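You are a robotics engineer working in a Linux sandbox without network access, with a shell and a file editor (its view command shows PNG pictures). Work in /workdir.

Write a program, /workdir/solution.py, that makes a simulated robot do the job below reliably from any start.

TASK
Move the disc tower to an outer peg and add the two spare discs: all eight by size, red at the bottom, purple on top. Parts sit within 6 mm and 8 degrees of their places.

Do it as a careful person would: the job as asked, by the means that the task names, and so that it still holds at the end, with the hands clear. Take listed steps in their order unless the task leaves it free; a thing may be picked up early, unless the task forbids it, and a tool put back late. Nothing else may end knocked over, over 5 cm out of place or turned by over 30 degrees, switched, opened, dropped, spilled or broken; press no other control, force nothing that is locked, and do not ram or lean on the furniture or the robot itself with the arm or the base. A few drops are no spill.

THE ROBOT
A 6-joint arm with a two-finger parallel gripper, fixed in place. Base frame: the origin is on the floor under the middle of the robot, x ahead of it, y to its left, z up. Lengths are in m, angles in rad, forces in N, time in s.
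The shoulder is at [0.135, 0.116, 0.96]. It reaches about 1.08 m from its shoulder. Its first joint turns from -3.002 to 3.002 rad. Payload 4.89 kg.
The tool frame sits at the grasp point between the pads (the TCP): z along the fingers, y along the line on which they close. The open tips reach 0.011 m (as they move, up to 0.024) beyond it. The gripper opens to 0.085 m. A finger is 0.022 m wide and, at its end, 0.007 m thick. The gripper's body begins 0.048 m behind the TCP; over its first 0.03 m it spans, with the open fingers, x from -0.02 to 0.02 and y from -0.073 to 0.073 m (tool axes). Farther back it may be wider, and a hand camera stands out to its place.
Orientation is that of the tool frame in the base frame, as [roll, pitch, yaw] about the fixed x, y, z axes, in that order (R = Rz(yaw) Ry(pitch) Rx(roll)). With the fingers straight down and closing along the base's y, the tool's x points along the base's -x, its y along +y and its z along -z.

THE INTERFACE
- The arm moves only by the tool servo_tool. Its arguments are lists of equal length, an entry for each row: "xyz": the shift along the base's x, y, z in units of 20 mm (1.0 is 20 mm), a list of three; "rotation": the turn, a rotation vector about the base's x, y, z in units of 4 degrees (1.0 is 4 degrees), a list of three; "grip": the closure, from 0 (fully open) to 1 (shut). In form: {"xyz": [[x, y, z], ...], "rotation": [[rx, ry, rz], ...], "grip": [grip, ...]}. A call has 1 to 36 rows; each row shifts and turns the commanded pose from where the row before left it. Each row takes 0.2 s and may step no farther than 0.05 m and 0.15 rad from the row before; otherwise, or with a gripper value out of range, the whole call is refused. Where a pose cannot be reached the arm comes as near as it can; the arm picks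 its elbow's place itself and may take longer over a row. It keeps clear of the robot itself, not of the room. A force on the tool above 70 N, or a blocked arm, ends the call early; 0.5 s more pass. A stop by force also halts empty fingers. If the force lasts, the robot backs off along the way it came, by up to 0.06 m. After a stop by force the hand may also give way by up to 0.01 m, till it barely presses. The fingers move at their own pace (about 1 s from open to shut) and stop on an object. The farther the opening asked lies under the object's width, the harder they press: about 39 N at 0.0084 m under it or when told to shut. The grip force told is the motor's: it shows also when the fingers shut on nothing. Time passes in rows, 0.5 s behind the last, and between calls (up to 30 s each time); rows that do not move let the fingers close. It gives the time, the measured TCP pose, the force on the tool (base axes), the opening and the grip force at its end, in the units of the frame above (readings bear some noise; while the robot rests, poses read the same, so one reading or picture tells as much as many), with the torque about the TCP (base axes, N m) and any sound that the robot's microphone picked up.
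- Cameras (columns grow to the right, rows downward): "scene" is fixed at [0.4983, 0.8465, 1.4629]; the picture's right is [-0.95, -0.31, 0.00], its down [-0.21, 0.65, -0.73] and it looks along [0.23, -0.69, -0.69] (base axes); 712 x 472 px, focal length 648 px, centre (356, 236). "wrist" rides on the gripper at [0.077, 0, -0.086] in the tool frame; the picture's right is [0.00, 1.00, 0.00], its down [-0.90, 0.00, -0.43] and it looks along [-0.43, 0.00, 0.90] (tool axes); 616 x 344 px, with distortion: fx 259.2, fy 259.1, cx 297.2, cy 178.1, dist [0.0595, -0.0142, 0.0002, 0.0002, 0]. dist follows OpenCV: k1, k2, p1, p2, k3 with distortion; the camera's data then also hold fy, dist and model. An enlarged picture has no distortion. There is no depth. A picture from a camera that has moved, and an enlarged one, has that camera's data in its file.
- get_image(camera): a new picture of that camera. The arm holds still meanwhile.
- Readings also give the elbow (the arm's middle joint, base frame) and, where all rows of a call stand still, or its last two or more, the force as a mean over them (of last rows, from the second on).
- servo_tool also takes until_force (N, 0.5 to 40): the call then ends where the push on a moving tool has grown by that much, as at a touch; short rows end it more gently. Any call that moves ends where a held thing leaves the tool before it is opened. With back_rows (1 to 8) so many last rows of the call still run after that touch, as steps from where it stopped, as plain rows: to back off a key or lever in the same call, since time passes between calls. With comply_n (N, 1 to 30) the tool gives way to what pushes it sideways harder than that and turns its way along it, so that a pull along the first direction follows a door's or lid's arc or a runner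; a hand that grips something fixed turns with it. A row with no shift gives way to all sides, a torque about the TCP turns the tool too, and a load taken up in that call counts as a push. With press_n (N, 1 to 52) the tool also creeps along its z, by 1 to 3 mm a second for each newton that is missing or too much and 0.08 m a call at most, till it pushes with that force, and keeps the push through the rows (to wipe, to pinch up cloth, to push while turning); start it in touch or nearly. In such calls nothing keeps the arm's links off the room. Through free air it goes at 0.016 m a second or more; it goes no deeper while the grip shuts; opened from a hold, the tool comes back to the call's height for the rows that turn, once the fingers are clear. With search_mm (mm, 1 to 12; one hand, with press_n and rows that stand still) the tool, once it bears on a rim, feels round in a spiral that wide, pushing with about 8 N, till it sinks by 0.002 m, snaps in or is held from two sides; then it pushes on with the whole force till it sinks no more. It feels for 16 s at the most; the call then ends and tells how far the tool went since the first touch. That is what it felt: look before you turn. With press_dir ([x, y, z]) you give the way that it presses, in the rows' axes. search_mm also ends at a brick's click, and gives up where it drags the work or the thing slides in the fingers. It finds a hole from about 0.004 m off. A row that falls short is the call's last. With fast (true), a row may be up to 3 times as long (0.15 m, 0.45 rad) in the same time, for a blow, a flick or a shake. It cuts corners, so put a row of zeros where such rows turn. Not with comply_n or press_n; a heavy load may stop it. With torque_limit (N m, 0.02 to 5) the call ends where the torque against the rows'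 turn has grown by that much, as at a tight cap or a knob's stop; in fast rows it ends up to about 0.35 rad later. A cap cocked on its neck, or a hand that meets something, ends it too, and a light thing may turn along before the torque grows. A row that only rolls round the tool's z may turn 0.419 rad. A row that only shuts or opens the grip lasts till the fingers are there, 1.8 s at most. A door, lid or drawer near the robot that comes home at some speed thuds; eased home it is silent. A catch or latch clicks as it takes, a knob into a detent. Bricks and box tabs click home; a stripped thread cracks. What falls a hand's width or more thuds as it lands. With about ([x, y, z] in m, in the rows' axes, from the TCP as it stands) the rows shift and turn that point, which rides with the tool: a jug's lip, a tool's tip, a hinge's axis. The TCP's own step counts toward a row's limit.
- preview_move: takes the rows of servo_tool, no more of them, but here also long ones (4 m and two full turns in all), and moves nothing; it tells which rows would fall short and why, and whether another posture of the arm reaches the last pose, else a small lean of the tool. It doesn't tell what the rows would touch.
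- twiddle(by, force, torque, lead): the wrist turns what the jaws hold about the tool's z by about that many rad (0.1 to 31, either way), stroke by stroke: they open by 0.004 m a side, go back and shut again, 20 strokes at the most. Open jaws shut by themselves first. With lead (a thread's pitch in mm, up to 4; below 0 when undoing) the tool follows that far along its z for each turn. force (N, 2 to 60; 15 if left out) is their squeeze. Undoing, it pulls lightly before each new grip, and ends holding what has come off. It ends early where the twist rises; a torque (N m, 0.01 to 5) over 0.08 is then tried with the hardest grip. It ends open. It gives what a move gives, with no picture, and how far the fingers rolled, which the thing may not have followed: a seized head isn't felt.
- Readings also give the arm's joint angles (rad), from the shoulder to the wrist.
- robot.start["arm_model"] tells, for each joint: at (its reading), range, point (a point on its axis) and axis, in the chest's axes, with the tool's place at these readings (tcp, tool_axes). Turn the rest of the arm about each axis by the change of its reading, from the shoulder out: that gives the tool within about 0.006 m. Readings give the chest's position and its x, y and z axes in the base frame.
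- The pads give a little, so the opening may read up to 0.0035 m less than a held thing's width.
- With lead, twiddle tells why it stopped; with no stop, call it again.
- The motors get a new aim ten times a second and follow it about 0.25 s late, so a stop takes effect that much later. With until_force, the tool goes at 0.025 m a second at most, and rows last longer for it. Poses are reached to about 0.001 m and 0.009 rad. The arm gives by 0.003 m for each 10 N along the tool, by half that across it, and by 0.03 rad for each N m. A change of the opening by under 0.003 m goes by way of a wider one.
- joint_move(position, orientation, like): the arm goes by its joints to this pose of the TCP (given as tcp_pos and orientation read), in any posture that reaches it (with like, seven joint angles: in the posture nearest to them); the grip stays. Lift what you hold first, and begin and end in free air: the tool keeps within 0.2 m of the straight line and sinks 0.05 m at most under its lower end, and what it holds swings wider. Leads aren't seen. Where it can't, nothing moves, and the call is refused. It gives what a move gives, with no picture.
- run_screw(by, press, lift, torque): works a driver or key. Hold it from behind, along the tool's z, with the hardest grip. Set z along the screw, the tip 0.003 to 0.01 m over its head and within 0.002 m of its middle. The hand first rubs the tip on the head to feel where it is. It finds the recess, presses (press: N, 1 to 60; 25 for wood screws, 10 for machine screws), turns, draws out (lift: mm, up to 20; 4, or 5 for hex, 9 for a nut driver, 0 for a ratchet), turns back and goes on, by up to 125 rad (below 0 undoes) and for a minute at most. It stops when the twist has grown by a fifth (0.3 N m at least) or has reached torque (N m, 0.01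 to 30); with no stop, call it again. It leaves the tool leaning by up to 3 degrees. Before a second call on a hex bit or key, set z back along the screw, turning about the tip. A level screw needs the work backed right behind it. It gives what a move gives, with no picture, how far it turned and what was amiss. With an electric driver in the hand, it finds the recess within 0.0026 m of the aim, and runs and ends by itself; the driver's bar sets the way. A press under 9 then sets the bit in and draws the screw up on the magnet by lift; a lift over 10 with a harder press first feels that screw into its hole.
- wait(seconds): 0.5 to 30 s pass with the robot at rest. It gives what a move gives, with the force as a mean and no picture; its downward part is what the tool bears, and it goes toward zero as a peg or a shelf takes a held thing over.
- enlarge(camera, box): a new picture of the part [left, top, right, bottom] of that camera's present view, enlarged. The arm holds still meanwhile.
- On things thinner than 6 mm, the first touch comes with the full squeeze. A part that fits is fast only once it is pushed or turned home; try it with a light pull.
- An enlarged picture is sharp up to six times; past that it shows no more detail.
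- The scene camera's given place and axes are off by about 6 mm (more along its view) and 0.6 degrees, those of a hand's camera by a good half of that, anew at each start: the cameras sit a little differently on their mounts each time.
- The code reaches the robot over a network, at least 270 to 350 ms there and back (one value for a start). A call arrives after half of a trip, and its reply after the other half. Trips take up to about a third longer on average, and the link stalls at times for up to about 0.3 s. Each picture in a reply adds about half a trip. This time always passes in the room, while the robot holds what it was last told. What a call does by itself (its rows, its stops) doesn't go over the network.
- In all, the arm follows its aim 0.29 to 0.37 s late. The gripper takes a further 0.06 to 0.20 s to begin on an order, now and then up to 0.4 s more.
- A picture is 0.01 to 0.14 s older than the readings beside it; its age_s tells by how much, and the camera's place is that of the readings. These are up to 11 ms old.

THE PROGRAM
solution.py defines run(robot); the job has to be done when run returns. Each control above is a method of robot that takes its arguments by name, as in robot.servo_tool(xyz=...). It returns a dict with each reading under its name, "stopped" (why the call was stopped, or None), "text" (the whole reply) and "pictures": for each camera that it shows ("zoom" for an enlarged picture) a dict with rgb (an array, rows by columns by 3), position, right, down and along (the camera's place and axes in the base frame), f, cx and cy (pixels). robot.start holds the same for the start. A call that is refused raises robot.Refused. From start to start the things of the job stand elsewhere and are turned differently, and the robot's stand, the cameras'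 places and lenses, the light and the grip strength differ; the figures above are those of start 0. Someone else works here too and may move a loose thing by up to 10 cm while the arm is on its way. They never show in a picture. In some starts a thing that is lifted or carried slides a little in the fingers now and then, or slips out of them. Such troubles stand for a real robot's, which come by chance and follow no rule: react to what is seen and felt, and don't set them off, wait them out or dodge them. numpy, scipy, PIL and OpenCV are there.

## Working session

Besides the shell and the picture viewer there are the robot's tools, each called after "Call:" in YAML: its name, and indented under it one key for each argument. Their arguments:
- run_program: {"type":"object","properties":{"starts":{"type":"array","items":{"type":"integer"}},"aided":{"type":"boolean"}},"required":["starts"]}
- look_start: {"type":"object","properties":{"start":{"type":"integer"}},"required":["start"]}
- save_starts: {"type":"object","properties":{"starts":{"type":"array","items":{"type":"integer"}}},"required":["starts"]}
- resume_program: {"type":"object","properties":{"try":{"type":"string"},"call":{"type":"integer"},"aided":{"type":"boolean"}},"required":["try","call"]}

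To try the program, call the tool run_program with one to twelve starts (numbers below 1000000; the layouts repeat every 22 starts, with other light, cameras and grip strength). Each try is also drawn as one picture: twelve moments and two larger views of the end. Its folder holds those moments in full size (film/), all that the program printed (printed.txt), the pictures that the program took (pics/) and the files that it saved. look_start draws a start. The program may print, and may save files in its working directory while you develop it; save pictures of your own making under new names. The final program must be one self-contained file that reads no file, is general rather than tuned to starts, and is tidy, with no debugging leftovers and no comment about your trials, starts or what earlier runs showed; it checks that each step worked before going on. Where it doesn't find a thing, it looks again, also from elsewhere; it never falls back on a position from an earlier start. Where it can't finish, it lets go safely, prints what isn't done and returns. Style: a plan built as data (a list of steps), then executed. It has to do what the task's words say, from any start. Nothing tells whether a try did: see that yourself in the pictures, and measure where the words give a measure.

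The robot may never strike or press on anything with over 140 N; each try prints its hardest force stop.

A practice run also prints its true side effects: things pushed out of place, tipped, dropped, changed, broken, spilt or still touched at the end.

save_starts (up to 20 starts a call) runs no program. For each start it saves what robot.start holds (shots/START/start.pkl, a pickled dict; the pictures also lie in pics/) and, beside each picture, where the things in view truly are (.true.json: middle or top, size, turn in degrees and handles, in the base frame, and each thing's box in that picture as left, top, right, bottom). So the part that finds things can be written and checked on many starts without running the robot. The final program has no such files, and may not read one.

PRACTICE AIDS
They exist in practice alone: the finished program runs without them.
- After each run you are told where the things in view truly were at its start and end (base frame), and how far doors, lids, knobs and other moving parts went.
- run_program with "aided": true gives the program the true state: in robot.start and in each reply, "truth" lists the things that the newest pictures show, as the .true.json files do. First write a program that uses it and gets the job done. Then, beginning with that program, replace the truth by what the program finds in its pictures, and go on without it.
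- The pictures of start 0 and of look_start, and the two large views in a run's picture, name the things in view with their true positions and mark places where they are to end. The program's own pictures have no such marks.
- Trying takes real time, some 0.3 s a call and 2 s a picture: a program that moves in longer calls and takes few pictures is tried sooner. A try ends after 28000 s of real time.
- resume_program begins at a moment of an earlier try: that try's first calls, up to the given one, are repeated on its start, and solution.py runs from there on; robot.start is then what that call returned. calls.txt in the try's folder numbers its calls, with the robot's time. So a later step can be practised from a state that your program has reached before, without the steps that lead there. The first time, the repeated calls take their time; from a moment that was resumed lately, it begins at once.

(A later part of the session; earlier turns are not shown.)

Call:
run_program:
  starts: [2]
  aided: true

```text
start 2: the program ran to its end; ended at 10 s after 10 calls; force stops 0; side effects: none; picture: runs/004_start2/film.png
truly, at the start (base frame, m): wooden peg board middle [0.726, 0.334, 0.852], turned -142.0 degrees; red disc middle [0.551, 0.391, 0.788], turned -73.0 degrees; blue disc middle [0.725, 0.334, 0.8], turned -140.0 degrees; orange disc middle [0.726, 0.334, 0.815], turned -123.0 degrees; large green disc middle [0.725, 0.334, 0.831], turned -106.0 degrees; yellow disc middle [0.726, 0.334, 0.846], turned -89.0 degrees; pink disc middle [0.726, 0.335, 0.861], turned -72.0 degrees; small green disc middle [0.726, 0.334, 0.876], turned -55.0 degrees; purple disc middle [0.748, 0.219, 0.788], turned -123.0 degrees
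truly, at the end (base frame, m): wooden peg board middle [0.726, 0.334, 0.852], turned -142.0 degrees; red disc middle [0.551, 0.391, 0.788], turned -73.0 degrees; blue disc middle [0.725, 0.334, 0.8], turned -140.0 degrees; orange disc middle [0.726, 0.334, 0.815], turned -123.0 degrees; large green disc middle [0.725, 0.334, 0.831], turned -106.0 degrees; yellow disc middle [0.726, 0.334, 0.846], turned -89.0 degrees; pink disc middle [0.726, 0.335, 0.861], turned -72.0 degrees; small green disc middle [0.726, 0.334, 0.876], turned -55.0 degrees; purple disc middle [0.748, 0.219, 0.788], turned -123.0 degrees
x': 303.9, 'cy': 68.6, 'age_s': 0.04, 'rgb': (346, 616, 3)}
clock: 3.8
tcp_pos: [0.5694, 0.2516, 1.0919]
orientation: [3.142, 0.0, -2.723]
force: [-0.6, -0.6, 0.5]
wrist_torque: [-0.02, -0.01, 0.0]
width: 0.0851
finger_force: 0.1
joint angles: [0.22, 0.148, 0.0, 1.541, 1.689, 1.571, -0.199]
elbow: [0.1205, 0.02, 1.3806]
joints allow a turn about the tool's z of: [3.142, -2.793]
chest position: [-0.0001, -0.0001, 0.9601]
chest axes: [[1.0, 0.0, 0.0], [0.0, 1.0, 0.0], [0.0, 0.0, 1.0]] dict_keys(['stopped', 'text', 'clock', 'tcp_pos', 'orientation', 'force', 'wrist_torque', 'width', 'finger_force', 'joint angles', 'elbow', "joints allow a turn about the tool's z of", 'chest position', 'chest axes', 'truth', 'pictures']) dict_keys([])
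taken dict_keys(['stopped', 'text', 'taken', 'truth', 'pictures']) dict_keys(['wrist'])
{'stopped': None, 'text': 'would fall short: row 2 (row 2: joint 3 at its end (1 is at the shoulder); short by 0.306 m and 0.0 rad; no clear posture reaches the last pose from here)', 'would fall short': 'row 2 (row 2: joint 3 at its end (1 is at the shoulder); short by 0.306 m and 0.0 rad; no clear posture reaches the last pose from here)', 'truth': [{'name': 'wooden peg board', 'centre': [0.726, 0.334, 0.852], 'size': [0.201, 0.079, 0.145], 'yaw': -142.0, 'tilt': 0, 'foot_top_z': [0.78, 0.925]}, {'name': 'red disc', 'centre': [0.551, 0.391, 0.788], 'size': [0.063, 0.063, 0.015], 'yaw': -73.0, 'tilt': 0, 'foot_top_z': [0.78, 0.795]}, {'name': 'blue disc', 'centre': [0.725, 0.334, 0.8], 'size': [0.058, 0.058, 0.015], 'yaw': -140.0, 'tilt': 0, 'foot_top_z': [0.792, 0.808]}, {'name': 'orange disc', 'centre': [0.726, 0.334, 0.815], 'size': [0.054, 0.054, 0.015], 'yaw': -123.0, 'tilt': 0, 'foot_top_z': [0.808, 0.823]}, {'name': 'large green disc', 'centre': [0.725, 0.334, 0.831], 'size': [0.049, 0.049, 0.015], 'yaw': -106.0, 'tilt': 0, 'foot_top_z': [0.823, 0.838]}, {'name': 'yellow disc', 'centre': [0.726, 0.334, 0.846], 'size': [0.044, 0.044, 0.015], 'yaw': -89.0, 'tilt': 0, 'foot_top_z': [0.838, 0.853]}, {'name': 'pink disc', 'centre': [0.726, 0.335, 0.861], 'size': [0.04, 0.04, 0.015], 'yaw': -72.0, 'tilt': 0, 'foot_top_z': [0.853, 0.869]}, {'name': 'small green disc', 'centre': [0.726, 0.334, 0.876], 'size': [0.035, 0.035, 0.015], 'yaw': -55.0, 'tilt': 0, 'foot_top_z': [0.869, 0.884]}, {'name': 'purple disc', 'centre': [0.748, 0.219, 0.788], 'size': [0.03, 0.03, 0.015], 'yaw': -123.0, 'tilt': 0, 'foot_top_z': [0.78, 0.795]}], 'pictures': {}}
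```

```bash
cd /workdir; ls -R runs/004_start2; cat runs/004_start2/calls.txt; cut -c1-900 runs/004_start2/printed.txt
```

```text
runs/004_start2:
calls.txt
film
film.png
pics
printed.txt
solution.py

runs/004_start2/film:
00_0s.png
01_0s.png
02_0s.png
03_8s.png
04_8s.png
05_8s.png
06_8s.png
07_8s.png
08_8s.png
09_10s.png
10_10s.png
11_10s.png

runs/004_start2/pics:
000_scene.json
000_scene.png
000_wrist.json
000_wrist.png
001_zoom.json
001_zoom.png
002_zoom.json
002_zoom.png
003_zoom.json
003_zoom.png
004_zoom.json
004_zoom.png
006_zoom.json
006_zoom.png
009_zoom.json
009_zoom.png
010_wrist.json
010_wrist.png
1 0.2 s enlarge
2 0.8 s enlarge
3 1.3 s enlarge
4 1.8 s enlarge
5 3.8 s servo_tool
6 4.1 s enlarge
7 8.3 s servo_tool
8 8.6 s enlarge
9 9.1 s get_image
10 9.6 s preview_move
['Refused', 'start']
dict_keys(['stopped', 'text', 'clock', 'tcp_pos', 'orientation', 'force', 'wrist_torque', 'width', 'finger_force', 'joint angles', 'elbow', 'chest position', 'chest axes', 'truth', 'pictures', 'arm_model'])
[{'name': 'wooden peg board', 'centre': [0.726, 0.334, 0.852], 'size': [0.201, 0.079, 0.145], 'yaw': -142.0, 'tilt': 0, 'foot_top_z': [0.78, 0.925]}, {'name': 'red disc', 'centre': [0.551, 0.391, 0.788], 'size': [0.063, 0.063, 0.015], 'yaw': -73.0, 'tilt': 0, 'foot_top_z': [0.78, 0.795]}, {'name': 'blue disc', 'centre': [0.725, 0.334, 0.8], 'size': [0.058, 0.058, 0.015], 'yaw': -140.0, 'tilt': 0, 'foot_top_z': [0.792, 0.808]}, {'name': 'orange disc', 'centre': [0.726, 0.334, 0.815], 'size': [0.054, 0.054, 0.015], 'yaw': -123.0, 'tilt': 0, 'foot_top_z': [0.808, 0.823]}, {'name': 'large green disc', 'centre': [0.725, 0.334, 0.831], 'size': [0.049, 0.049, 0.015], 'yaw': -106.0, 'tilt': 0, 'foot_top_z': [0.823, 0.838]}, {'name': 'yellow disc', 'centre': [0.726, 0.334, 0.846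], 'size': [0.044, 0.044, 0.015], 'yaw': -89.0, 'tilt': 0, 'foot_top_z': [0.838, 0.853]}, {'name': 'pink disc', 'centre'
4.50 times; it has an f, cx and cy of its own {'position': array([0.1717, 0.9577, 1.6393]), 'right': array([-0.8093, -0.5873,  0.    ]), 'down': array([-0.3891,  0.5362, -0.7491]), 'along': array([ 0.44  , -0.6063, -0.6625]), 'f': 2914.7, 'cx': 551.5, 'cy': 94.4, 'age_s': 0.087, 'rgb': (472, 712, 3)}
7.87 times; it has an f, cx and cy of its own {'position': array([0.1717, 0.9577, 1.6393]), 'right': array([-0.8093, -0.5873,  0.    ]), 'down': array([-0.3891,  0.5362, -0.7491]), 'along': array([ 0.44  , -0.6063, -0.6625]), 'f': 5100.8, 'cx': 206.5, 'cy': -700.1, 'age_s': 0.084, 'rgb': (472, 712, 3)}
1.58 times; it has an f, cx and cy of its own {'position': array([0.4938, 0.2519, 1.1778]), 'right': array([7.0e-04, 1.0e+00, 1.2e-03]), 'down': array([ 0.9024, -0.0011,  0.4311]), 'along': array([ 4.311e-01,  8.000e-04, -9.024e-01]), 'f': 410.8, 'cx': 303.9, 'cy': 68.6, 'age_s': 0.04, 'rgb': (346, 616, 3)}
clock: 3.8
tcp_pos: [0.5694, 0.2516, 1.0919]
orientation: [3.142, 0.0, -2.723]
force: [-0.6, -0.6, 0.5]
wrist_torque: [-0.02, -0.01, 0.0]
width: 0.0851
finger_force: 0.1
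joint angles: [0.22, 0.148, 0.0, 1.541, 1.689, 1.571, -0.199]
elbow: [0.1205, 0.02, 1.3806]
joints allow a turn about the tool's z of: [3.142, -2.793]
chest position: [-0.0001, -0.0001, 0.9601]
chest axes: [[1.0, 0.0, 0.0], [0.0, 1.0, 0.0], [0.0, 0.0, 1.0]] dict_keys(['stopped', 'text', 'clock', 'tcp_pos', 'orientation', 'force', 'wrist_torque', 'width', 'finger_force', 'joint angles', 'elbow', "joints allow a turn about the tool's z of", 'chest position', 'chest axes', 'truth', 'pictures']) dict_keys([])
taken dict_keys(['stopped', 'text', 'taken', 'truth', 'pictures']) dict_keys(['wrist'])
{'stopped': None, 'text': 'would fall short: row 2 (row 2: joint 3 at its end (1 is at the shoulder); short by 0.306 m and 0.0 rad; no clear posture reaches the last pose from here)', 'would fall short': 'row 2 (row 2: joint 3 at its end (1 is at the shoulder); short by 0.306 m and 0.0 rad; no clear posture reaches the last pose from here)', 'truth': [{'name': 'wooden peg board', 'centre': [0.726, 0.334, 0.852], 'size': [0.201, 0.079, 0.145], 'yaw': -142.0, 'tilt': 0, 'foot_top_z': [0.78, 0.925]}, {'name': 'red disc', 'centre': [0.551, 0.391, 0.788], 'size': [0.063, 0.063, 0.015], 'yaw': -73.0, 'tilt': 0, 'foot_top_z': [0.78, 0.795]}, {'name': 'blue disc', 'centre': [0.725, 0.334, 0.8], 'size': [0.058, 0.058, 0.015], 'yaw': -140.0, 'tilt': 0, 'foot_top_z': [0.792, 0.808]}, {'name': 'orange disc', 'centre': [0.726, 0.334, 0.815], 'size': [0.054, 0.054, 0.015], 'yaw': -123.0, 'tilt': 0, 'f
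```

View /workdir/runs/004_start2/film.png

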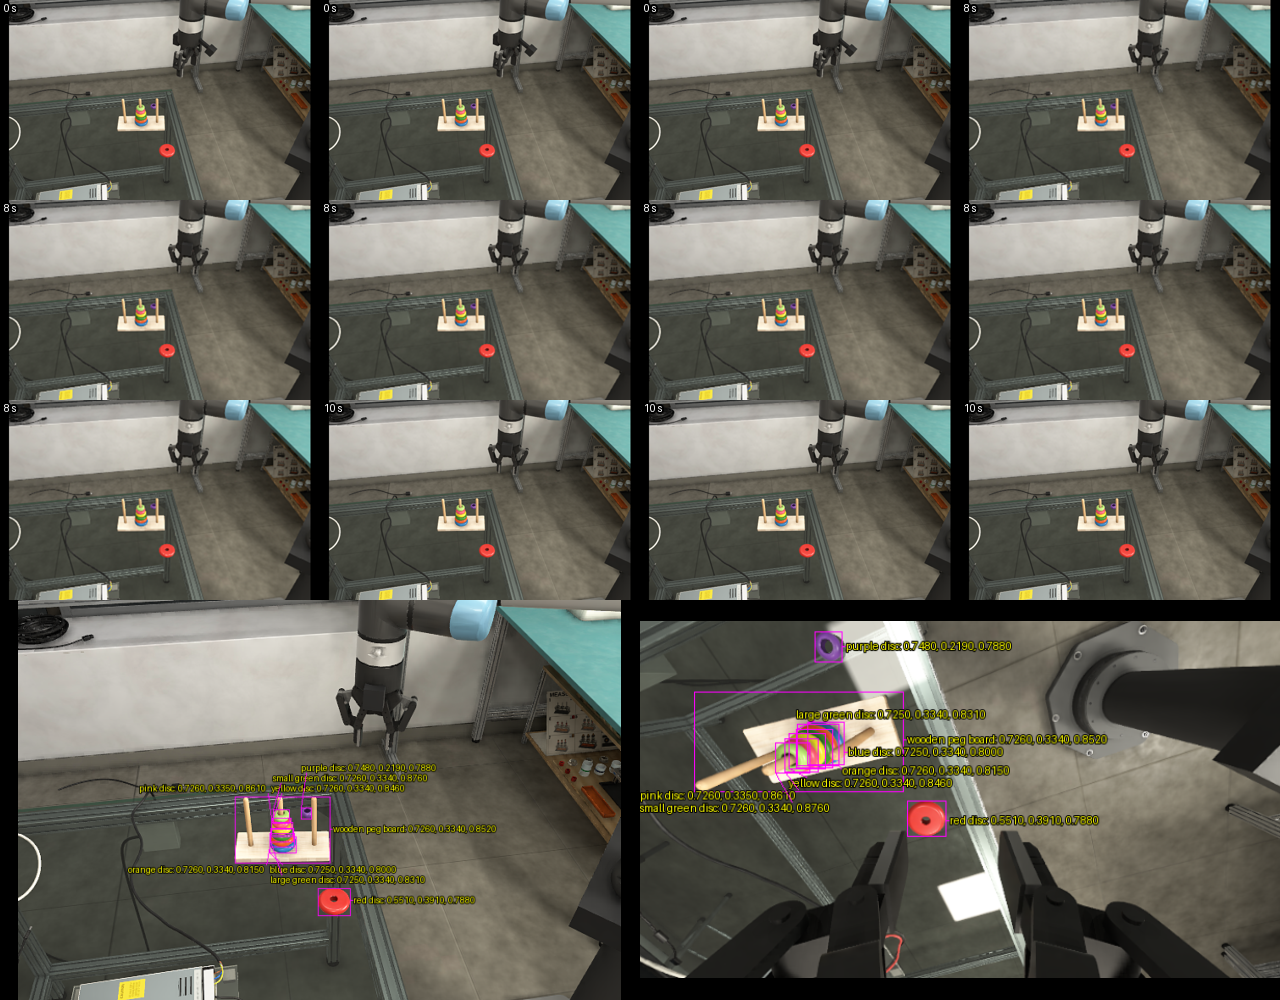

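```bash
cd /workdir; cat > tile.py <<'E'
import sys,cv2,numpy as np
out=sys.argv[1]; n=int(sys.argv[2]); ims=[cv2.imread(f) for f in sys.argv[3:]]
h=max(i.shape[0] for i in ims); w=max(i.shape[1] for i in ims)
ims=[cv2.putText(cv2.copyMakeBorder(i,0,h-i.shape[0],0,w-i.shape[1],0),f.split('/')[-1],(5,15),0,.5,(0,255,255),1) for i,f in zip(ims,sys.argv[3:])]
while len(ims)%n: ims.append(np.zeros_like(ims[0]))
cv2.imwrite(out,np.vstack([np.hstack(ims[k:k+n]) for k in range(0,len(ims),n)]))
E
p=runs/004_start2/pics; python3 tile.py t.png 2 $p/00{1,2,3,6,9,4}_zoom.png
```

```text
(no output)
```

View /workdir/t.png

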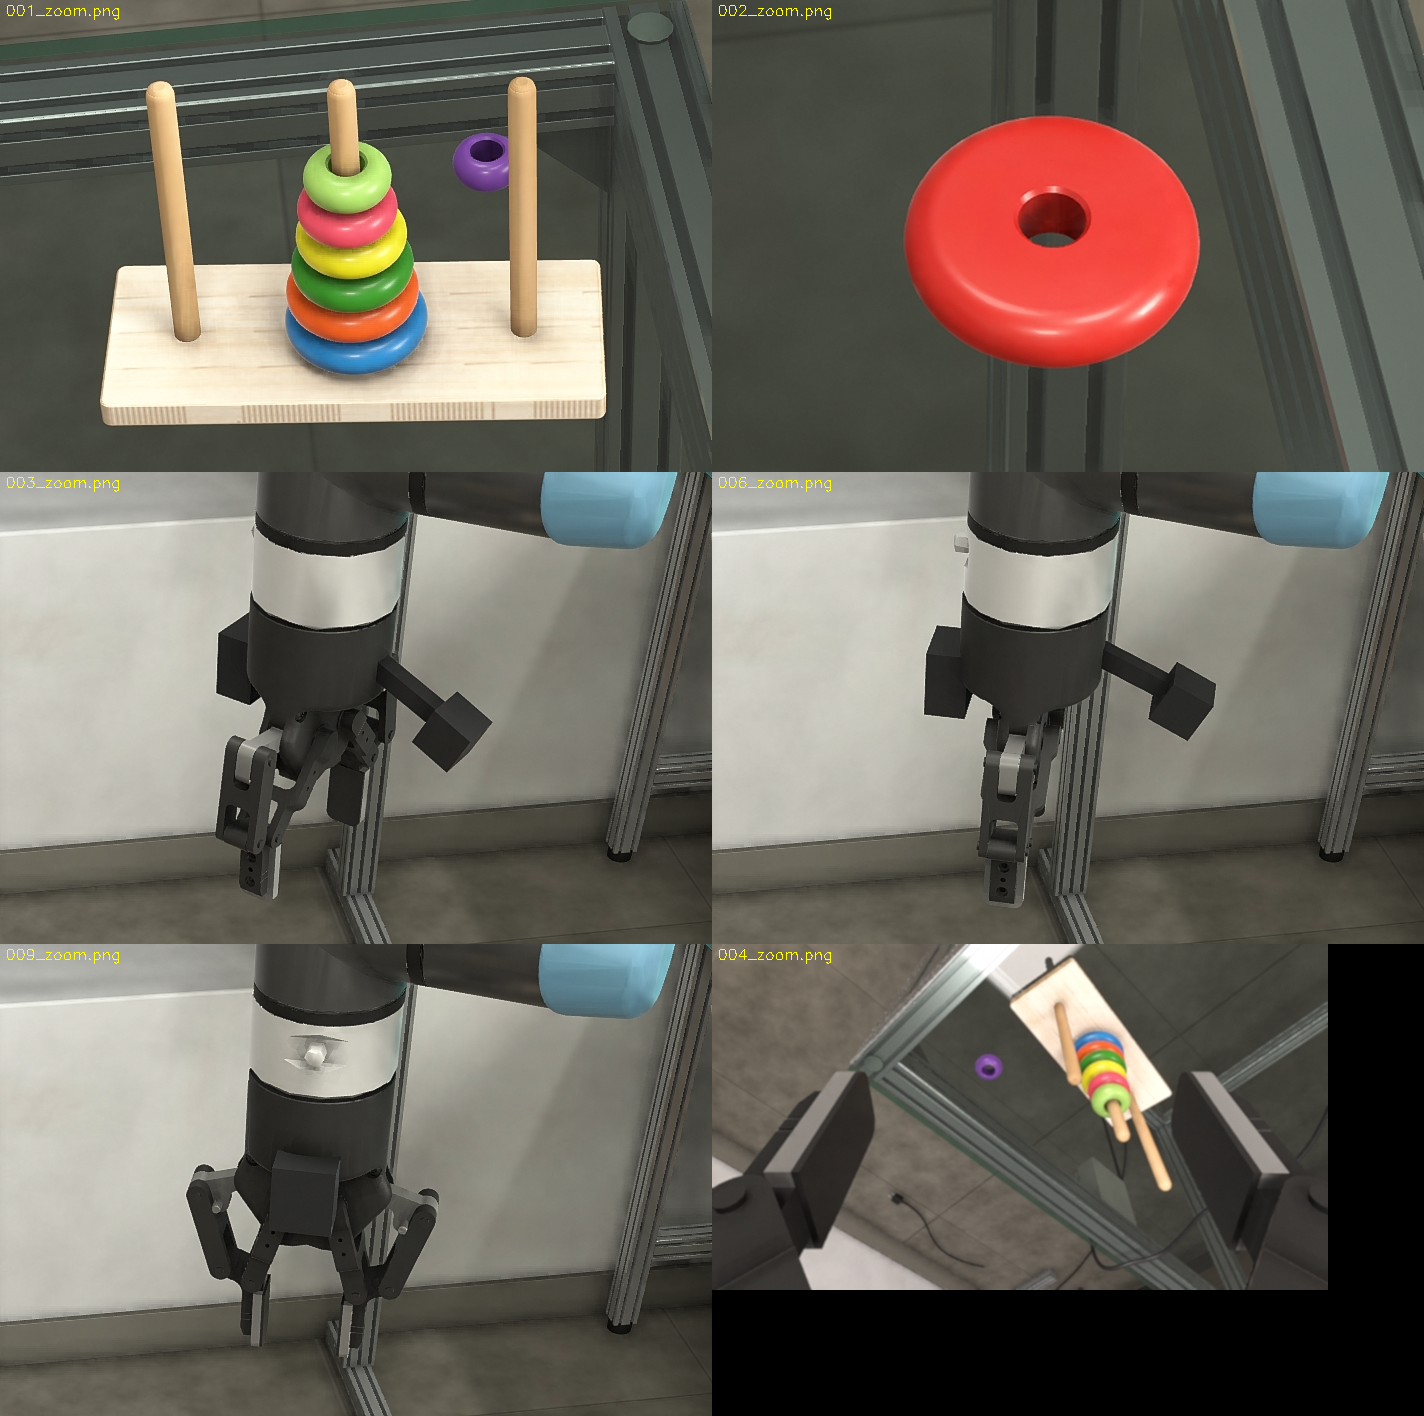

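```bash
cd /workdir; cat > meas.py <<'E'
import json,numpy as np
from scipy.spatial.transform import Rotation as Ro
def cam(f):
    c=json.load(open(f)); return c
def ray(c,u,v):
    d=np.array(c['along'])+np.array(c['right'])*(u-c['cx'])/c['f']+np.array(c['down'])*(v-c['cy'])/c['f']; return np.array(c['position']),d
def hit(c,u,v,p0,n):
    o,d=ray(c,u,v); return o+d*((p0-o)@n)/(d@n)
Z=np.array([0,0,1.])
c=cam('runs/004_start2/pics/001_zoom.json')
for nm,pts,z in (('feet',[(187,334),(524,328)],.792),('tops',[(160,87),(341,85),(522,83)],.925),('w',[(174,332),(201,332),(511,327),(537,327)],.792),('corn',[(119,267),(601,260),(606,398),(101,404)],.792)):
    P=np.array([hit(c,u,v,Z*z,Z) for u,v in pts]); print(nm,P.round(4).tolist(),np.linalg.norm(np.diff(P,axis=0),axis=1).round(4))
c=cam('runs/004_start2/pics/002_zoom.json')
for nm,pts,z in (('out',[(905-712,240),(1200-712,240)],.7876),('ch',[(1014-712,217),(1092-712,217)],.7953),('hole',[(1018-712,219),(1088-712,219)],.7945)):
    P=np.array([hit(c,u,v,Z*z,Z) for u,v in pts]); print(nm,P.round(4).tolist(),np.linalg.norm(np.diff(P,axis=0),axis=1).round(4))
c=cam('runs/004_start2/pics/006_zoom.json')
R=Ro.from_euler('xyz',[3.142,0,-2.723]).as_matrix(); p=np.array([0.5694, 0.2516, 1.0919])
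for nm,(u,v),y in (('cam1',(1178,663),0),('cam2',(1215,685),0),('cam3',(1188,740),.014),('cam4',(1150,718),.014),('cam5',(1214,702),.014),('box1',(926,650),.017),('box2',(924,714),.017),('box3',(965,718),.017),('cyl l',(962,640),0),('cyl r',(1104,640),0),('tip l',(984,903),.05),('tip r',(1016,905),.05)):
    P=hit(c,u-712,v-472,p+R[:,1]*y,R[:,1]); print(nm,(R.T@(P-p)).round(4))
E
python3 meas.py
```

```text
feet [[0.7676, 0.3857, 0.792], [0.6601, 0.3036, 0.792]] [0.1353]
tops [[0.7661, 0.3859, 0.925], [0.7124, 0.3456, 0.925], [0.6587, 0.3053, 0.925]] [0.0671 0.0672]
w [[0.7725, 0.388, 0.792], [0.7638, 0.3816, 0.792], [0.6646, 0.3062, 0.792], [0.6562, 0.3001, 0.792]] [0.0108 0.1245 0.0105]
corn [[0.8154, 0.3735, 0.792], [0.6574, 0.2537, 0.792], [0.6115, 0.3153, 0.792], [0.7697, 0.4341, 0.792]] [0.1983 0.0768 0.1979]
out [[0.5658, 0.4195, 0.7876], [0.516, 0.3833, 0.7876]] [0.0615]
ch [[0.5474, 0.4062, 0.7953], [0.5343, 0.3967, 0.7953]] [0.0162]
hole [[0.5468, 0.4056, 0.7945], [0.535, 0.3971, 0.7945]] [0.0145]
cam1 [ 0.0799 -0.     -0.1097]
cam2 [ 0.1004  0.     -0.0993]
cam3 [ 0.0907  0.014  -0.0734]
cam4 [ 0.0696  0.014  -0.084 ]
cam5 [ 0.1008  0.014  -0.0973]
box1 [-0.0495  0.017  -0.1116]
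box2 [-0.0495  0.017  -0.0734]
box3 [-0.0272  0.017  -0.0737]
cyl l [-0.0332  0.     -0.1102]
cyl r [ 0.0408  0.     -0.1185]
tip l [-0.0069  0.05    0.0221]
tip r [0.0109 0.05   0.0207]
```

```bash
cd /workdir; cat > kin.py <<'E'
import pickle,json,numpy as np
from scipy.spatial.transform import Rotation as Ro
class Arm:
    def __init__(s,start):
        m=start['arm_model']; s.idx=[0,1,3,4,5,6]
        s.at=np.array(m['at'])[s.idx]; s.rng=np.array(m['range'])[s.idx]
        C=np.array(start['chest axes']).T; c=np.array(start['chest position'])
        s.pt=np.array(m['point'])[s.idx]@C.T+c; s.ax=np.array(m['axis'])[s.idx]@C.T
        s.ax/=np.linalg.norm(s.ax,axis=1)[:,None]
        s.tcp=C@np.array(m['tcp'])+c; s.R=C@np.array(m['tool_axes']).T
    def fk(s,q):
        R=np.eye(3); t=np.zeros(3); P=[];A=[]
        for i in range(6):
            P.append(R@s.pt[i]+t);A.append(R@s.ax[i])
            r=Ro.from_rotvec(s.ax[i]*(q[i]-s.at[i])).as_matrix()
            t=t+R@(s.pt[i]-r@s.pt[i]); R=R@r
        return R@s.tcp+t,R@s.R,np.array(P),np.array(A)
    def ik(s,p,R,q):
        q=q.copy()
        for it in range(80):
            t,r,P,A=s.fk(q)
            e=np.r_[p-t,0.3*Ro.from_matrix(R@r.T).as_rotvec()]
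            if np.linalg.norm(e)<1e-4: return q,True
            J=np.vstack([np.cross(A,t-P).T,0.3*A.T])
            d=J.T@np.linalg.solve(J@J.T+1e-4*np.eye(6),e)
            d*=min(1,0.3/np.abs(d).max())
            q=q+d; q[2]=max(q[2],.035)
        return q,False
def hand(az,tilt):
    f=np.array([np.cos(az),np.sin(az),0]);Z=np.array([0,0,1.])
    z=f*np.sin(tilt)-Z*np.cos(tilt); x=-f*np.cos(tilt)-Z*np.sin(tilt)
    return np.c_[x,np.cross(z,x),z]
if __name__=='__main__':
  for i in range(22):
    s=pickle.load(open(f'shots/{i}/start.pkl','rb')); a=Arm(s)
    d={x['name']:x for x in json.load(open(f'shots/{i}/pics/000_scene.true.json'))['things']}
    b=d['wooden peg board']; c=np.array(b['centre']); yaw=np.radians(b['yaw'])
    rad=np.arctan2(c[1],c[0]-.06)
    out=f'{i:2d} r={np.hypot(c[1],c[0]-.06):.3f}'
    for side in (1,-1):
        az=yaw+side*np.pi/2; rel=(az-rad+np.pi)%(2*np.pi)-np.pi
        if abs(rel)>np.radians(110): continue
        out+=f' | rel {np.degrees(rel):4.0f}:'
        for k in (-1,0,1):
            el=[]
            for z in (.815,.97):
                p=c+k*.0685*np.array([np.cos(yaw),np.sin(yaw),0]); p[2]=z
                q,ok=a.ik(p,hand(az,np.radians(45)),np.array([rad,.5,1.2,1.7,1.57,0]))
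                el.append(q[2] if ok else -1)
            out+=f' {min(el):5.2f}'
        out+=' '+str(q.round(1))
    print(out)
E
python3 kin.py
```

```text
 0 r=0.787 | rel    3:  1.67  1.69  1.69 [ 0.4  0.6  1.7  3.   1.5 -0.1]
 1 r=0.738 | rel   23:  1.91  1.82  1.70 [ 0.2  0.5  1.7  2.8  1.  -0.7]
 2 r=0.745 | rel  -79:  1.04  1.34  1.58 [0.5 0.5 1.6 2.3 2.3 1.3] | rel  101:  0.48  0.91  1.19 [ 0.   0.7  1.2  1.3  1.  -2.4]
 3 r=0.815 | rel    3:  1.61  1.60  1.58 [ 0.3  0.6  1.6  2.9  1.3 -0.3]
 4 r=0.801 | rel  -15:  1.54  1.62  1.68 [ 0.4  0.6  1.7  3.   1.6 -0. ]
 5 r=0.712 | rel   17:  1.83  1.92  1.98 [ 0.5  0.4  2.   3.1  1.2 -0.4]
 6 r=0.854 | rel    8:  1.49  1.46  1.41 [ 0.2  0.7  1.4  2.9  1.3 -0.3]
 7 r=0.814 | rel  -58:  1.01  1.29  1.53 [0.4 0.6 1.5 2.7 2.2 0.8]
 8 r=0.871 | rel  -16:  1.27  1.37  1.44 [0.4 0.7 1.4 2.9 1.6 0. ]
 9 r=0.849 | rel   68:  0.60  1.02  1.31 [ 0.2  0.7  1.3  2.   0.8 -1.6]
10 r=0.866 | rel   29:  1.18  1.35  1.49 [ 0.4  0.7  1.5  2.8  1.1 -0.6]
11 r=0.754 | rel   17:  1.85  1.79  1.70 [ 0.2  0.5  1.7  2.9  1.1 -0.5]
12 r=0.752 | rel   37:  1.54  1.71  1.85 [ 0.2  0.4  1.9  2.8  0.9 -0.8]
13 r=0.842 | rel  -94: -1.00  0.55  0.98 [0.7 0.8 1.  1.7 2.3 1.8] | rel   86: -1.00  0.70  1.07 [ 0.2  0.8  1.1  1.5  0.8 -2. ]
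14 r=0.839 | rel   93:  0.92  0.48 -1.00 [ 0.2  1.6  0.   0.6  0.8 -2.1] | rel  -87:  1.13  0.77 -1.00 [0.6 1.4 0.  1.3 2.4 1.5]
15 r=0.879 | rel  -30:  1.08  1.27  1.42 [0.5 0.7 1.4 2.9 1.8 0.3]
16 r=0.856 | rel   76:  1.18  0.85  0.22 [-0.1  1.2  0.2  1.3  0.8 -1.7] | rel -104:  0.65 -1.00 -1.00 [ 0.3  1.7  0.  -5.5  2.3  1.9]
17 r=0.826 | rel    8:  1.51  1.56  1.59 [ 0.4  0.6  1.6  3.   1.4 -0.2]
18 r=0.771 | rel   52:  1.73  1.53  1.30 [ 0.1  0.7  1.3  2.2  0.8 -1.2]
19 r=0.863 | rel  -19:  1.27  1.39  1.48 [0.5 0.7 1.5 2.9 1.7 0.1]
20 r=0.744 | rel   75:  1.59  1.35  1.06 [ 0.1  0.8  1.1  1.7  0.8 -1.8] | rel -105:  1.21  0.93  0.53 [0.5 1.  0.5 1.3 2.3 2. ]
21 r=0.794 | rel    8:  1.70  1.67  1.62 [ 0.4  0.6  1.6  2.9  1.2 -0.4]
```

```bash
cd /workdir; cat > k2.py <<'E'
from kin import *
for i in (13,14,16,9):
    s=pickle.load(open(f'shots/{i}/start.pkl','rb')); a=Arm(s)
    d={x['name']:x for x in json.load(open(f'shots/{i}/pics/000_scene.true.json'))['things']}
    b=d['wooden peg board']; c=np.array(b['centre']); yaw=np.radians(b['yaw'])
    rad=np.arctan2(c[1],c[0]-.06)
    ax=np.array([np.cos(yaw),np.sin(yaw),0]); ax*=np.sign(ax@[np.cos(rad),np.sin(rad),0])
    for side in (1,-1):
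        az=yaw+side*np.pi/2; rel=(az-rad+np.pi)%(2*np.pi)-np.pi
        for tilt in (40,45,50):
          out=f'{i} rel {np.degrees(rel):4.0f} tilt {tilt}:'
          for z in (.815,.86,.895,.96):
            p=c+.0685*ax; p[2]=z
            for phi in range(-10,45,2):
                q,ok=a.ik(p,hand(az-np.sign(rel)*np.radians(phi),np.radians(tilt)),np.array([rad,.5,1.2,1.7,1.57,0]))
                if ok and q[2]>.2: break
            out+=f' {phi}'
          print(out)
E
python3 k2.py
```

```text
13 rel  -94 tilt 40: 6 6 8 12
13 rel  -94 tilt 45: 6 8 8 12
13 rel  -94 tilt 50: 6 8 8 12
13 rel   86 tilt 40: 0 0 2 6
13 rel   86 tilt 45: 0 2 2 6
13 rel   86 tilt 50: 0 2 2 6
14 rel   93 tilt 40: 6 6 8 12
14 rel   93 tilt 45: 6 8 8 12
14 rel   93 tilt 50: 8 8 10 12
14 rel  -87 tilt 40: -2 -2 0 4
14 rel  -87 tilt 45: -2 0 0 4
14 rel  -87 tilt 50: -2 0 0 4
16 rel   76 tilt 40: -6 -4 -4 0
16 rel   76 tilt 45: -6 -4 -4 0
16 rel   76 tilt 50: -6 -4 -4 0
16 rel -104 tilt 40: 20 20 22 26
16 rel -104 tilt 45: 20 20 22 24
16 rel -104 tilt 50: 20 20 22 24
9 rel -112 tilt 40: 22 24 26 30
9 rel -112 tilt 45: 24 24 26 28
9 rel -112 tilt 50: 24 24 26 28
9 rel   68 tilt 40: -10 -10 -10 -8
9 rel   68 tilt 45: -10 -10 -10 -10
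9 rel   68 tilt 50: -10 -10 -10 -10
```

```bash
cd /workdir; cat > solution.py <<'E'
import numpy as np, pickle
from scipy.spatial.transform import Rotation as Ro
Z=np.array([0,0,1.])
TILT=np.radians(45)
NAMES=['red','blue','orange','large green','yellow','pink','small green','purple']
DIA=[.063-.00465*i for i in range(8)]
H=.0153; TABLE=.78; BOARD=.7922; TOP=.925; PITCH=.0685
def hand(az,tilt=TILT):
    f=np.array([np.cos(az),np.sin(az),0])
    z=f*np.sin(tilt)-Z*np.cos(tilt); x=-f*np.cos(tilt)-Z*np.sin(tilt)
    return np.c_[x,np.cross(z,x),z]
def tip(w): return .011+np.sqrt(.0575**2-(.037-(.0854-w)/2)**2)-.044
def contact(w,d): return np.array([.011-d*.7071,0,tip(w)-d*.7071])
def gr(w): return float(np.clip(1-w/.0854,0,1))
class A:
    def __init__(s,r): s.r=r; s.g=0; s.take(r.start)
    def take(s,o):
        s.o=o; s.p=np.array(o['tcp_pos']); s.R=Ro.from_euler('xyz',o['orientation']).as_matrix()
    def go(s,p,R,g=None,step=.03,tag='',**k):
        if g is not None: s.g=g
        d=p-s.p; w=Ro.from_matrix(R@s.R.T).as_rotvec()
        n=int(max(1,np.ceil(np.linalg.norm(d)/step),np.ceil(np.linalg.norm(w)/.12)))
        n=min(n,36)
        o=s.r.servo_tool(xyz=[(d/n/.02).tolist()]*n,rotation=[(np.degrees(w)/n/4).tolist()]*n,grip=[s.g]*n,**k)
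        s.take(o)
        print(tag,'t',o['clock'],'err',((s.p-p)*1000).round(1),np.degrees(Ro.from_matrix(s.R@R.T).as_rotvec()).round(2),'F',o['force'],'w',o['width'],o['finger_force'],o['stopped'],o.get('sound',''))
        return o
    def grip(s,g):
        s.g=g; o=s.r.servo_tool(xyz=[[0,0,0]],rotation=[[0,0,0]],grip=[g]); s.take(o); print('grip',round(g,3),o['width'],o['finger_force'],o['force'],o['tcp_pos'])
def run(robot):
    a=A(robot); T={x['name']:x for x in robot.start['truth']}
    b=T['wooden peg board']; c=np.array(b['centre']); yaw=np.radians(b['yaw'])
    rad=np.arctan2(c[1],c[0]-.06); wrap=lambda x:(x+np.pi)%(2*np.pi)-np.pi
    az=rad+min((wrap(yaw+s*np.pi/2-rad) for s in (1,-1)),key=abs)
    ax=np.array([np.cos(yaw),np.sin(yaw),0]); ax*=np.sign(ax@c)
    peg={'A':c-ax*PITCH,'M':c,'B':c+ax*PITCH}
    sc=robot.start['pictures']['scene']
    def zoom(P,h=45):
        d=P-sc['position']; u=sc['cx']+sc['f']*(d@sc['right'])/(d@sc['along']); v=sc['cy']+sc['f']*(d@sc['down'])/(d@sc['along'])
        return robot.enlarge(camera='scene',box=[int(u-1.5*h),int(v-h),int(u+1.5*h),int(v+h)])
    def show(o,n):
        print('    truth',[(x['name'],x['centre'],x['tilt'],x['yaw']) for x in o['truth'] if x['name'] in (n+' disc','wooden peg board')])
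    for g in np.arange(0.1,1.01,.1): a.grip(g)
    a.grip(0)
    R=hand(az)
    a.go(np.r_[a.p[:2],1.1],a.R)
    a.go(np.r_[c[:2],1.1],R)
    robot.get_image(camera='wrist')
    def move(i,P,Q,Rp=R):
        w=DIA[i]; k=contact(w,.006)
        up=lambda P:np.r_[P[:2],.943]
        a.go(up(P)-Rp@k,Rp,gr(w+.012),tag='over')
        robot.get_image(camera='wrist')
        a.go(P-Rp@k,Rp,tag='down',step=.015,until_force=6)
        a.grip(1)
        zoom(P); robot.get_image(camera='wrist')
        a.go(up(P)-Rp@k,Rp,tag='up',step=.01)
        a.go(up(Q)-R@k,R,tag='across',step=.02)
        show(robot.get_image(camera='wrist'),NAMES[i])
        a.go(Q-R@k+Z*.001,R,tag='lower',step=.01,until_force=5)
        a.grip(gr(w+.012))
        a.go(up(Q)-R@k,R,tag='leave')
        show(robot.get_image(camera='wrist'),NAMES[i])
    lv=lambda n,l:np.r_[peg[n][:2],BOARD+H*(l+.5)]
    for l,i in enumerate(range(6,0,-1)): move(i,lv('M',i-1),lv('B',l))
    P=np.array(T['red disc']['centre']); P[2]=TABLE+H/2
    move(0,P,lv('A',0),hand(np.arctan2(P[1],P[0]-.06)))
    for i in range(1,7): move(i,lv('B',6-i),lv('A',i))
    P=np.array(T['purple disc']['centre']); P[2]=TABLE+H/2
    move(7,P,lv('A',7),hand(np.arctan2(P[1],P[0]-.06)))
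    a.go(a.p+Z*.1,a.R)
E
```

```text
(no output)
```

Call:
run_program:
  starts: [11]
  aided: true

```text
start 11: the program ran to its end; ended at 381 s after 197 calls; force stops 0; side effects: none; picture: runs/005_start11/film.png
truly, at the start (base frame, m): wooden peg board middle [0.682, 0.426, 0.852], turned -39.0 degrees; red disc middle [0.553, 0.561, 0.788], turned 142.0 degrees; blue disc middle [0.682, 0.425, 0.8], turned -36.0 degrees; orange disc middle [0.682, 0.426, 0.815], turned -19.0 degrees; large green disc middle [0.682, 0.425, 0.831], turned -2.0 degrees; yellow disc middle [0.682, 0.426, 0.846], turned 15.0 degrees; pink disc middle [0.681, 0.426, 0.861], turned 32.0 degrees; small green disc middle [0.682, 0.426, 0.876], turned 49.0 degrees; purple disc middle [0.824, 0.265, 0.788], turned 134.0 degrees
truly, at the end (base frame, m): wooden peg board middle [0.751, 0.418, 0.852], turned -28.0 degrees; red disc middle [0.627, 0.469, 0.788], turned 143.0 degrees; blue disc middle [0.753, 0.418, 0.8], turned -19.0 degrees; orange disc middle [0.751, 0.42, 0.815], turned 34.0 degrees; large green disc middle [0.811, 0.387, 0.846], turned -7.0 degrees; yellow disc middle [0.811, 0.388, 0.83], turned 3.0 degrees; pink disc middle [0.812, 0.385, 0.815], turned 35.0 degrees; small green disc middle [0.813, 0.386, 0.8], turned 56.0 degrees; purple disc middle [0.63, 0.464, 0.803], turned 165.0 degrees; terminal cover middle [0.662, 0.686, 0.816], turned to -0.0 degrees (shut 0.0, open 85.0); red stop button middle [0.606, 0.781, 0.869], slid to 0.0 (shut 0.0, open 0.004); power unit middle [0.678, 0.768, 0.818], turned -45.0 degrees; black capacitor middle [0.691, 0.844, 0.863], turned -45.0 degrees
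truly, parts that move: terminal cover turns from 0 (shut) to 85 (open) degrees: -0 at the start, -0 to -0 on the way, -0 at the end; red stop button slides from 0 (shut) to 4 (open) mm: 0 at the start, 0 to 0 on the way, 0 at the end
[-0.1, -0.4, 0.9] w 0.0 23.2 None 
across t 317.0 err [ 0.1 -0.4 -2.9] [0.37 0.04 0.07] F [0.4, 0.0, 0.1] w 0.0 24.1 None 
    truth [('wooden peg board', [0.744, 0.418, 0.86], 5, -27.0), ('pink disc', [0.801, 0.386, 0.817], 5, 35.0)]
lower t 321.1 err [ 0.9 -0.7  2.7] [-0.23 -0.16  0.1 ] F [-0.1, -0.8, 0.7] w 0.0 23.7 None 
grip 0.394 0.0522 0.0 [0.0, 0.1, 0.6] [0.6243, 0.462, 0.898]
leave t 324.6 err [-1.   2.4 -0.9] [0.04 0.26 0.2 ] F [0.0, 0.2, 0.0] w 0.0522 0.1 None 
    truth [('wooden peg board', [0.744, 0.418, 0.86], 5, -27.0), ('pink disc', [0.801, 0.386, 0.817], 5, 35.0)]
over t 327.1 err [ 3.8 -2.1 -0.7] [-0.27 -0.12 -0.18] F [-0.2, -0.2, -0.2] w 0.0471 0.1 None 
down t 334.3 err [-2.1 -1.6  5.4] [ 0.59 -0.24  0.21] F [1.5, 1.5, 5.0] w 0.0471 0.4 None 
grip 1 0.0004 20.9 [0.0, 0.2, 0.4] [0.7276, 0.3742, 0.822]
up t 340.9 err [-1.3  2.1 -2.8] [ 0.12 -0.18  0.13] F [0.5, -0.3, 0.0] w 0.0004 21.3 None 
across t 343.3 err [ 0.6 -0.1 -1.1] [0.04 0.26 0.02] F [0.5, 0.0, 0.3] w 0.0004 20.7 None 
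    truth [('wooden peg board', [0.751, 0.418, 0.852], 0, -28.0), ('small green disc', [0.813, 0.386, 0.8], 0, 56.0)]
lower t 346.8 err [1. 0. 2.] [0.04 0.26 0.02] F [-0.1, 0.6, 0.0] w 0.0004 20.3 None 
grip 0.448 0.0471 0.1 [0.1, -0.2, 0.3] [0.6243, 0.4625, 0.913]
leave t 350.0 err [-0.  -1.4 -0.1] [-0.21 -0.13 -0.43] F [-0.4, -1.2, -0.1] w 0.0471 0.1 None 
    truth [('wooden peg board', [0.751, 0.418, 0.852], 0, -28.0), ('small green disc', [0.813, 0.386, 0.8], 0, 56.0)]
over t 353.7 err [-0.   1.2 -2.4] [-0.   -0.04  0.43] F [-0.3, -0.3, 0.7] w 0.0423 0.1 None 
down t 361.4 err [-1.2  0.   0.1] [-0.05  0.07  0.02] F [0.4, -0.3, 0.7] w 0.0423 0.1 None 
grip 1 0.0296 31.1 [-0.7, 0.0, 0.4] [0.8143, 0.262, 0.8065]
up t 368.3 err [ 2.1 -0.2  1.9] [-0.04  0.07  0.08] F [-0.2, -0.4, 1.0] w 0.0296 30.9 None 
across t 372.1 err [-2.8 -2.  -1.3] [ 0.16  0.05 -0.11] F [-0.6, -0.4, -0.4] w 0.0296 31.6 None 
    truth [('wooden peg board', [0.751, 0.418, 0.852], 0, -28.0), ('purple disc', [0.627, 0.468, 0.942], 4, 171.0)]
lower t 375.1 err [ 0.3  2.4 -0.2] [ 0.16  0.05 -0.11] F [-0.4, -0.8, 0.1] w 0.0296 31.6 None 
grip 0.503 0.0424 0.1 [-0.1, -0.5, -0.1] [0.6243, 0.464, 0.9265]
leave t 378.3 err [0.5 0.7 0.9] [-0.15 -0.33 -0.15] F [0.4, -0.6, -0.3] w 0.0424 0.0 None 
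    truth [('wooden peg board', [0.751, 0.418, 0.852], 0, -28.0), ('purple disc', [0.63, 0.464, 0.803], 0, 165.0)]
 t 380.6 err [-1.1  0.  -0.7] [-0.02  0.07 -0.02] F [-0.4, -0.3, -0.1] w 0.0424 0.1 None
```

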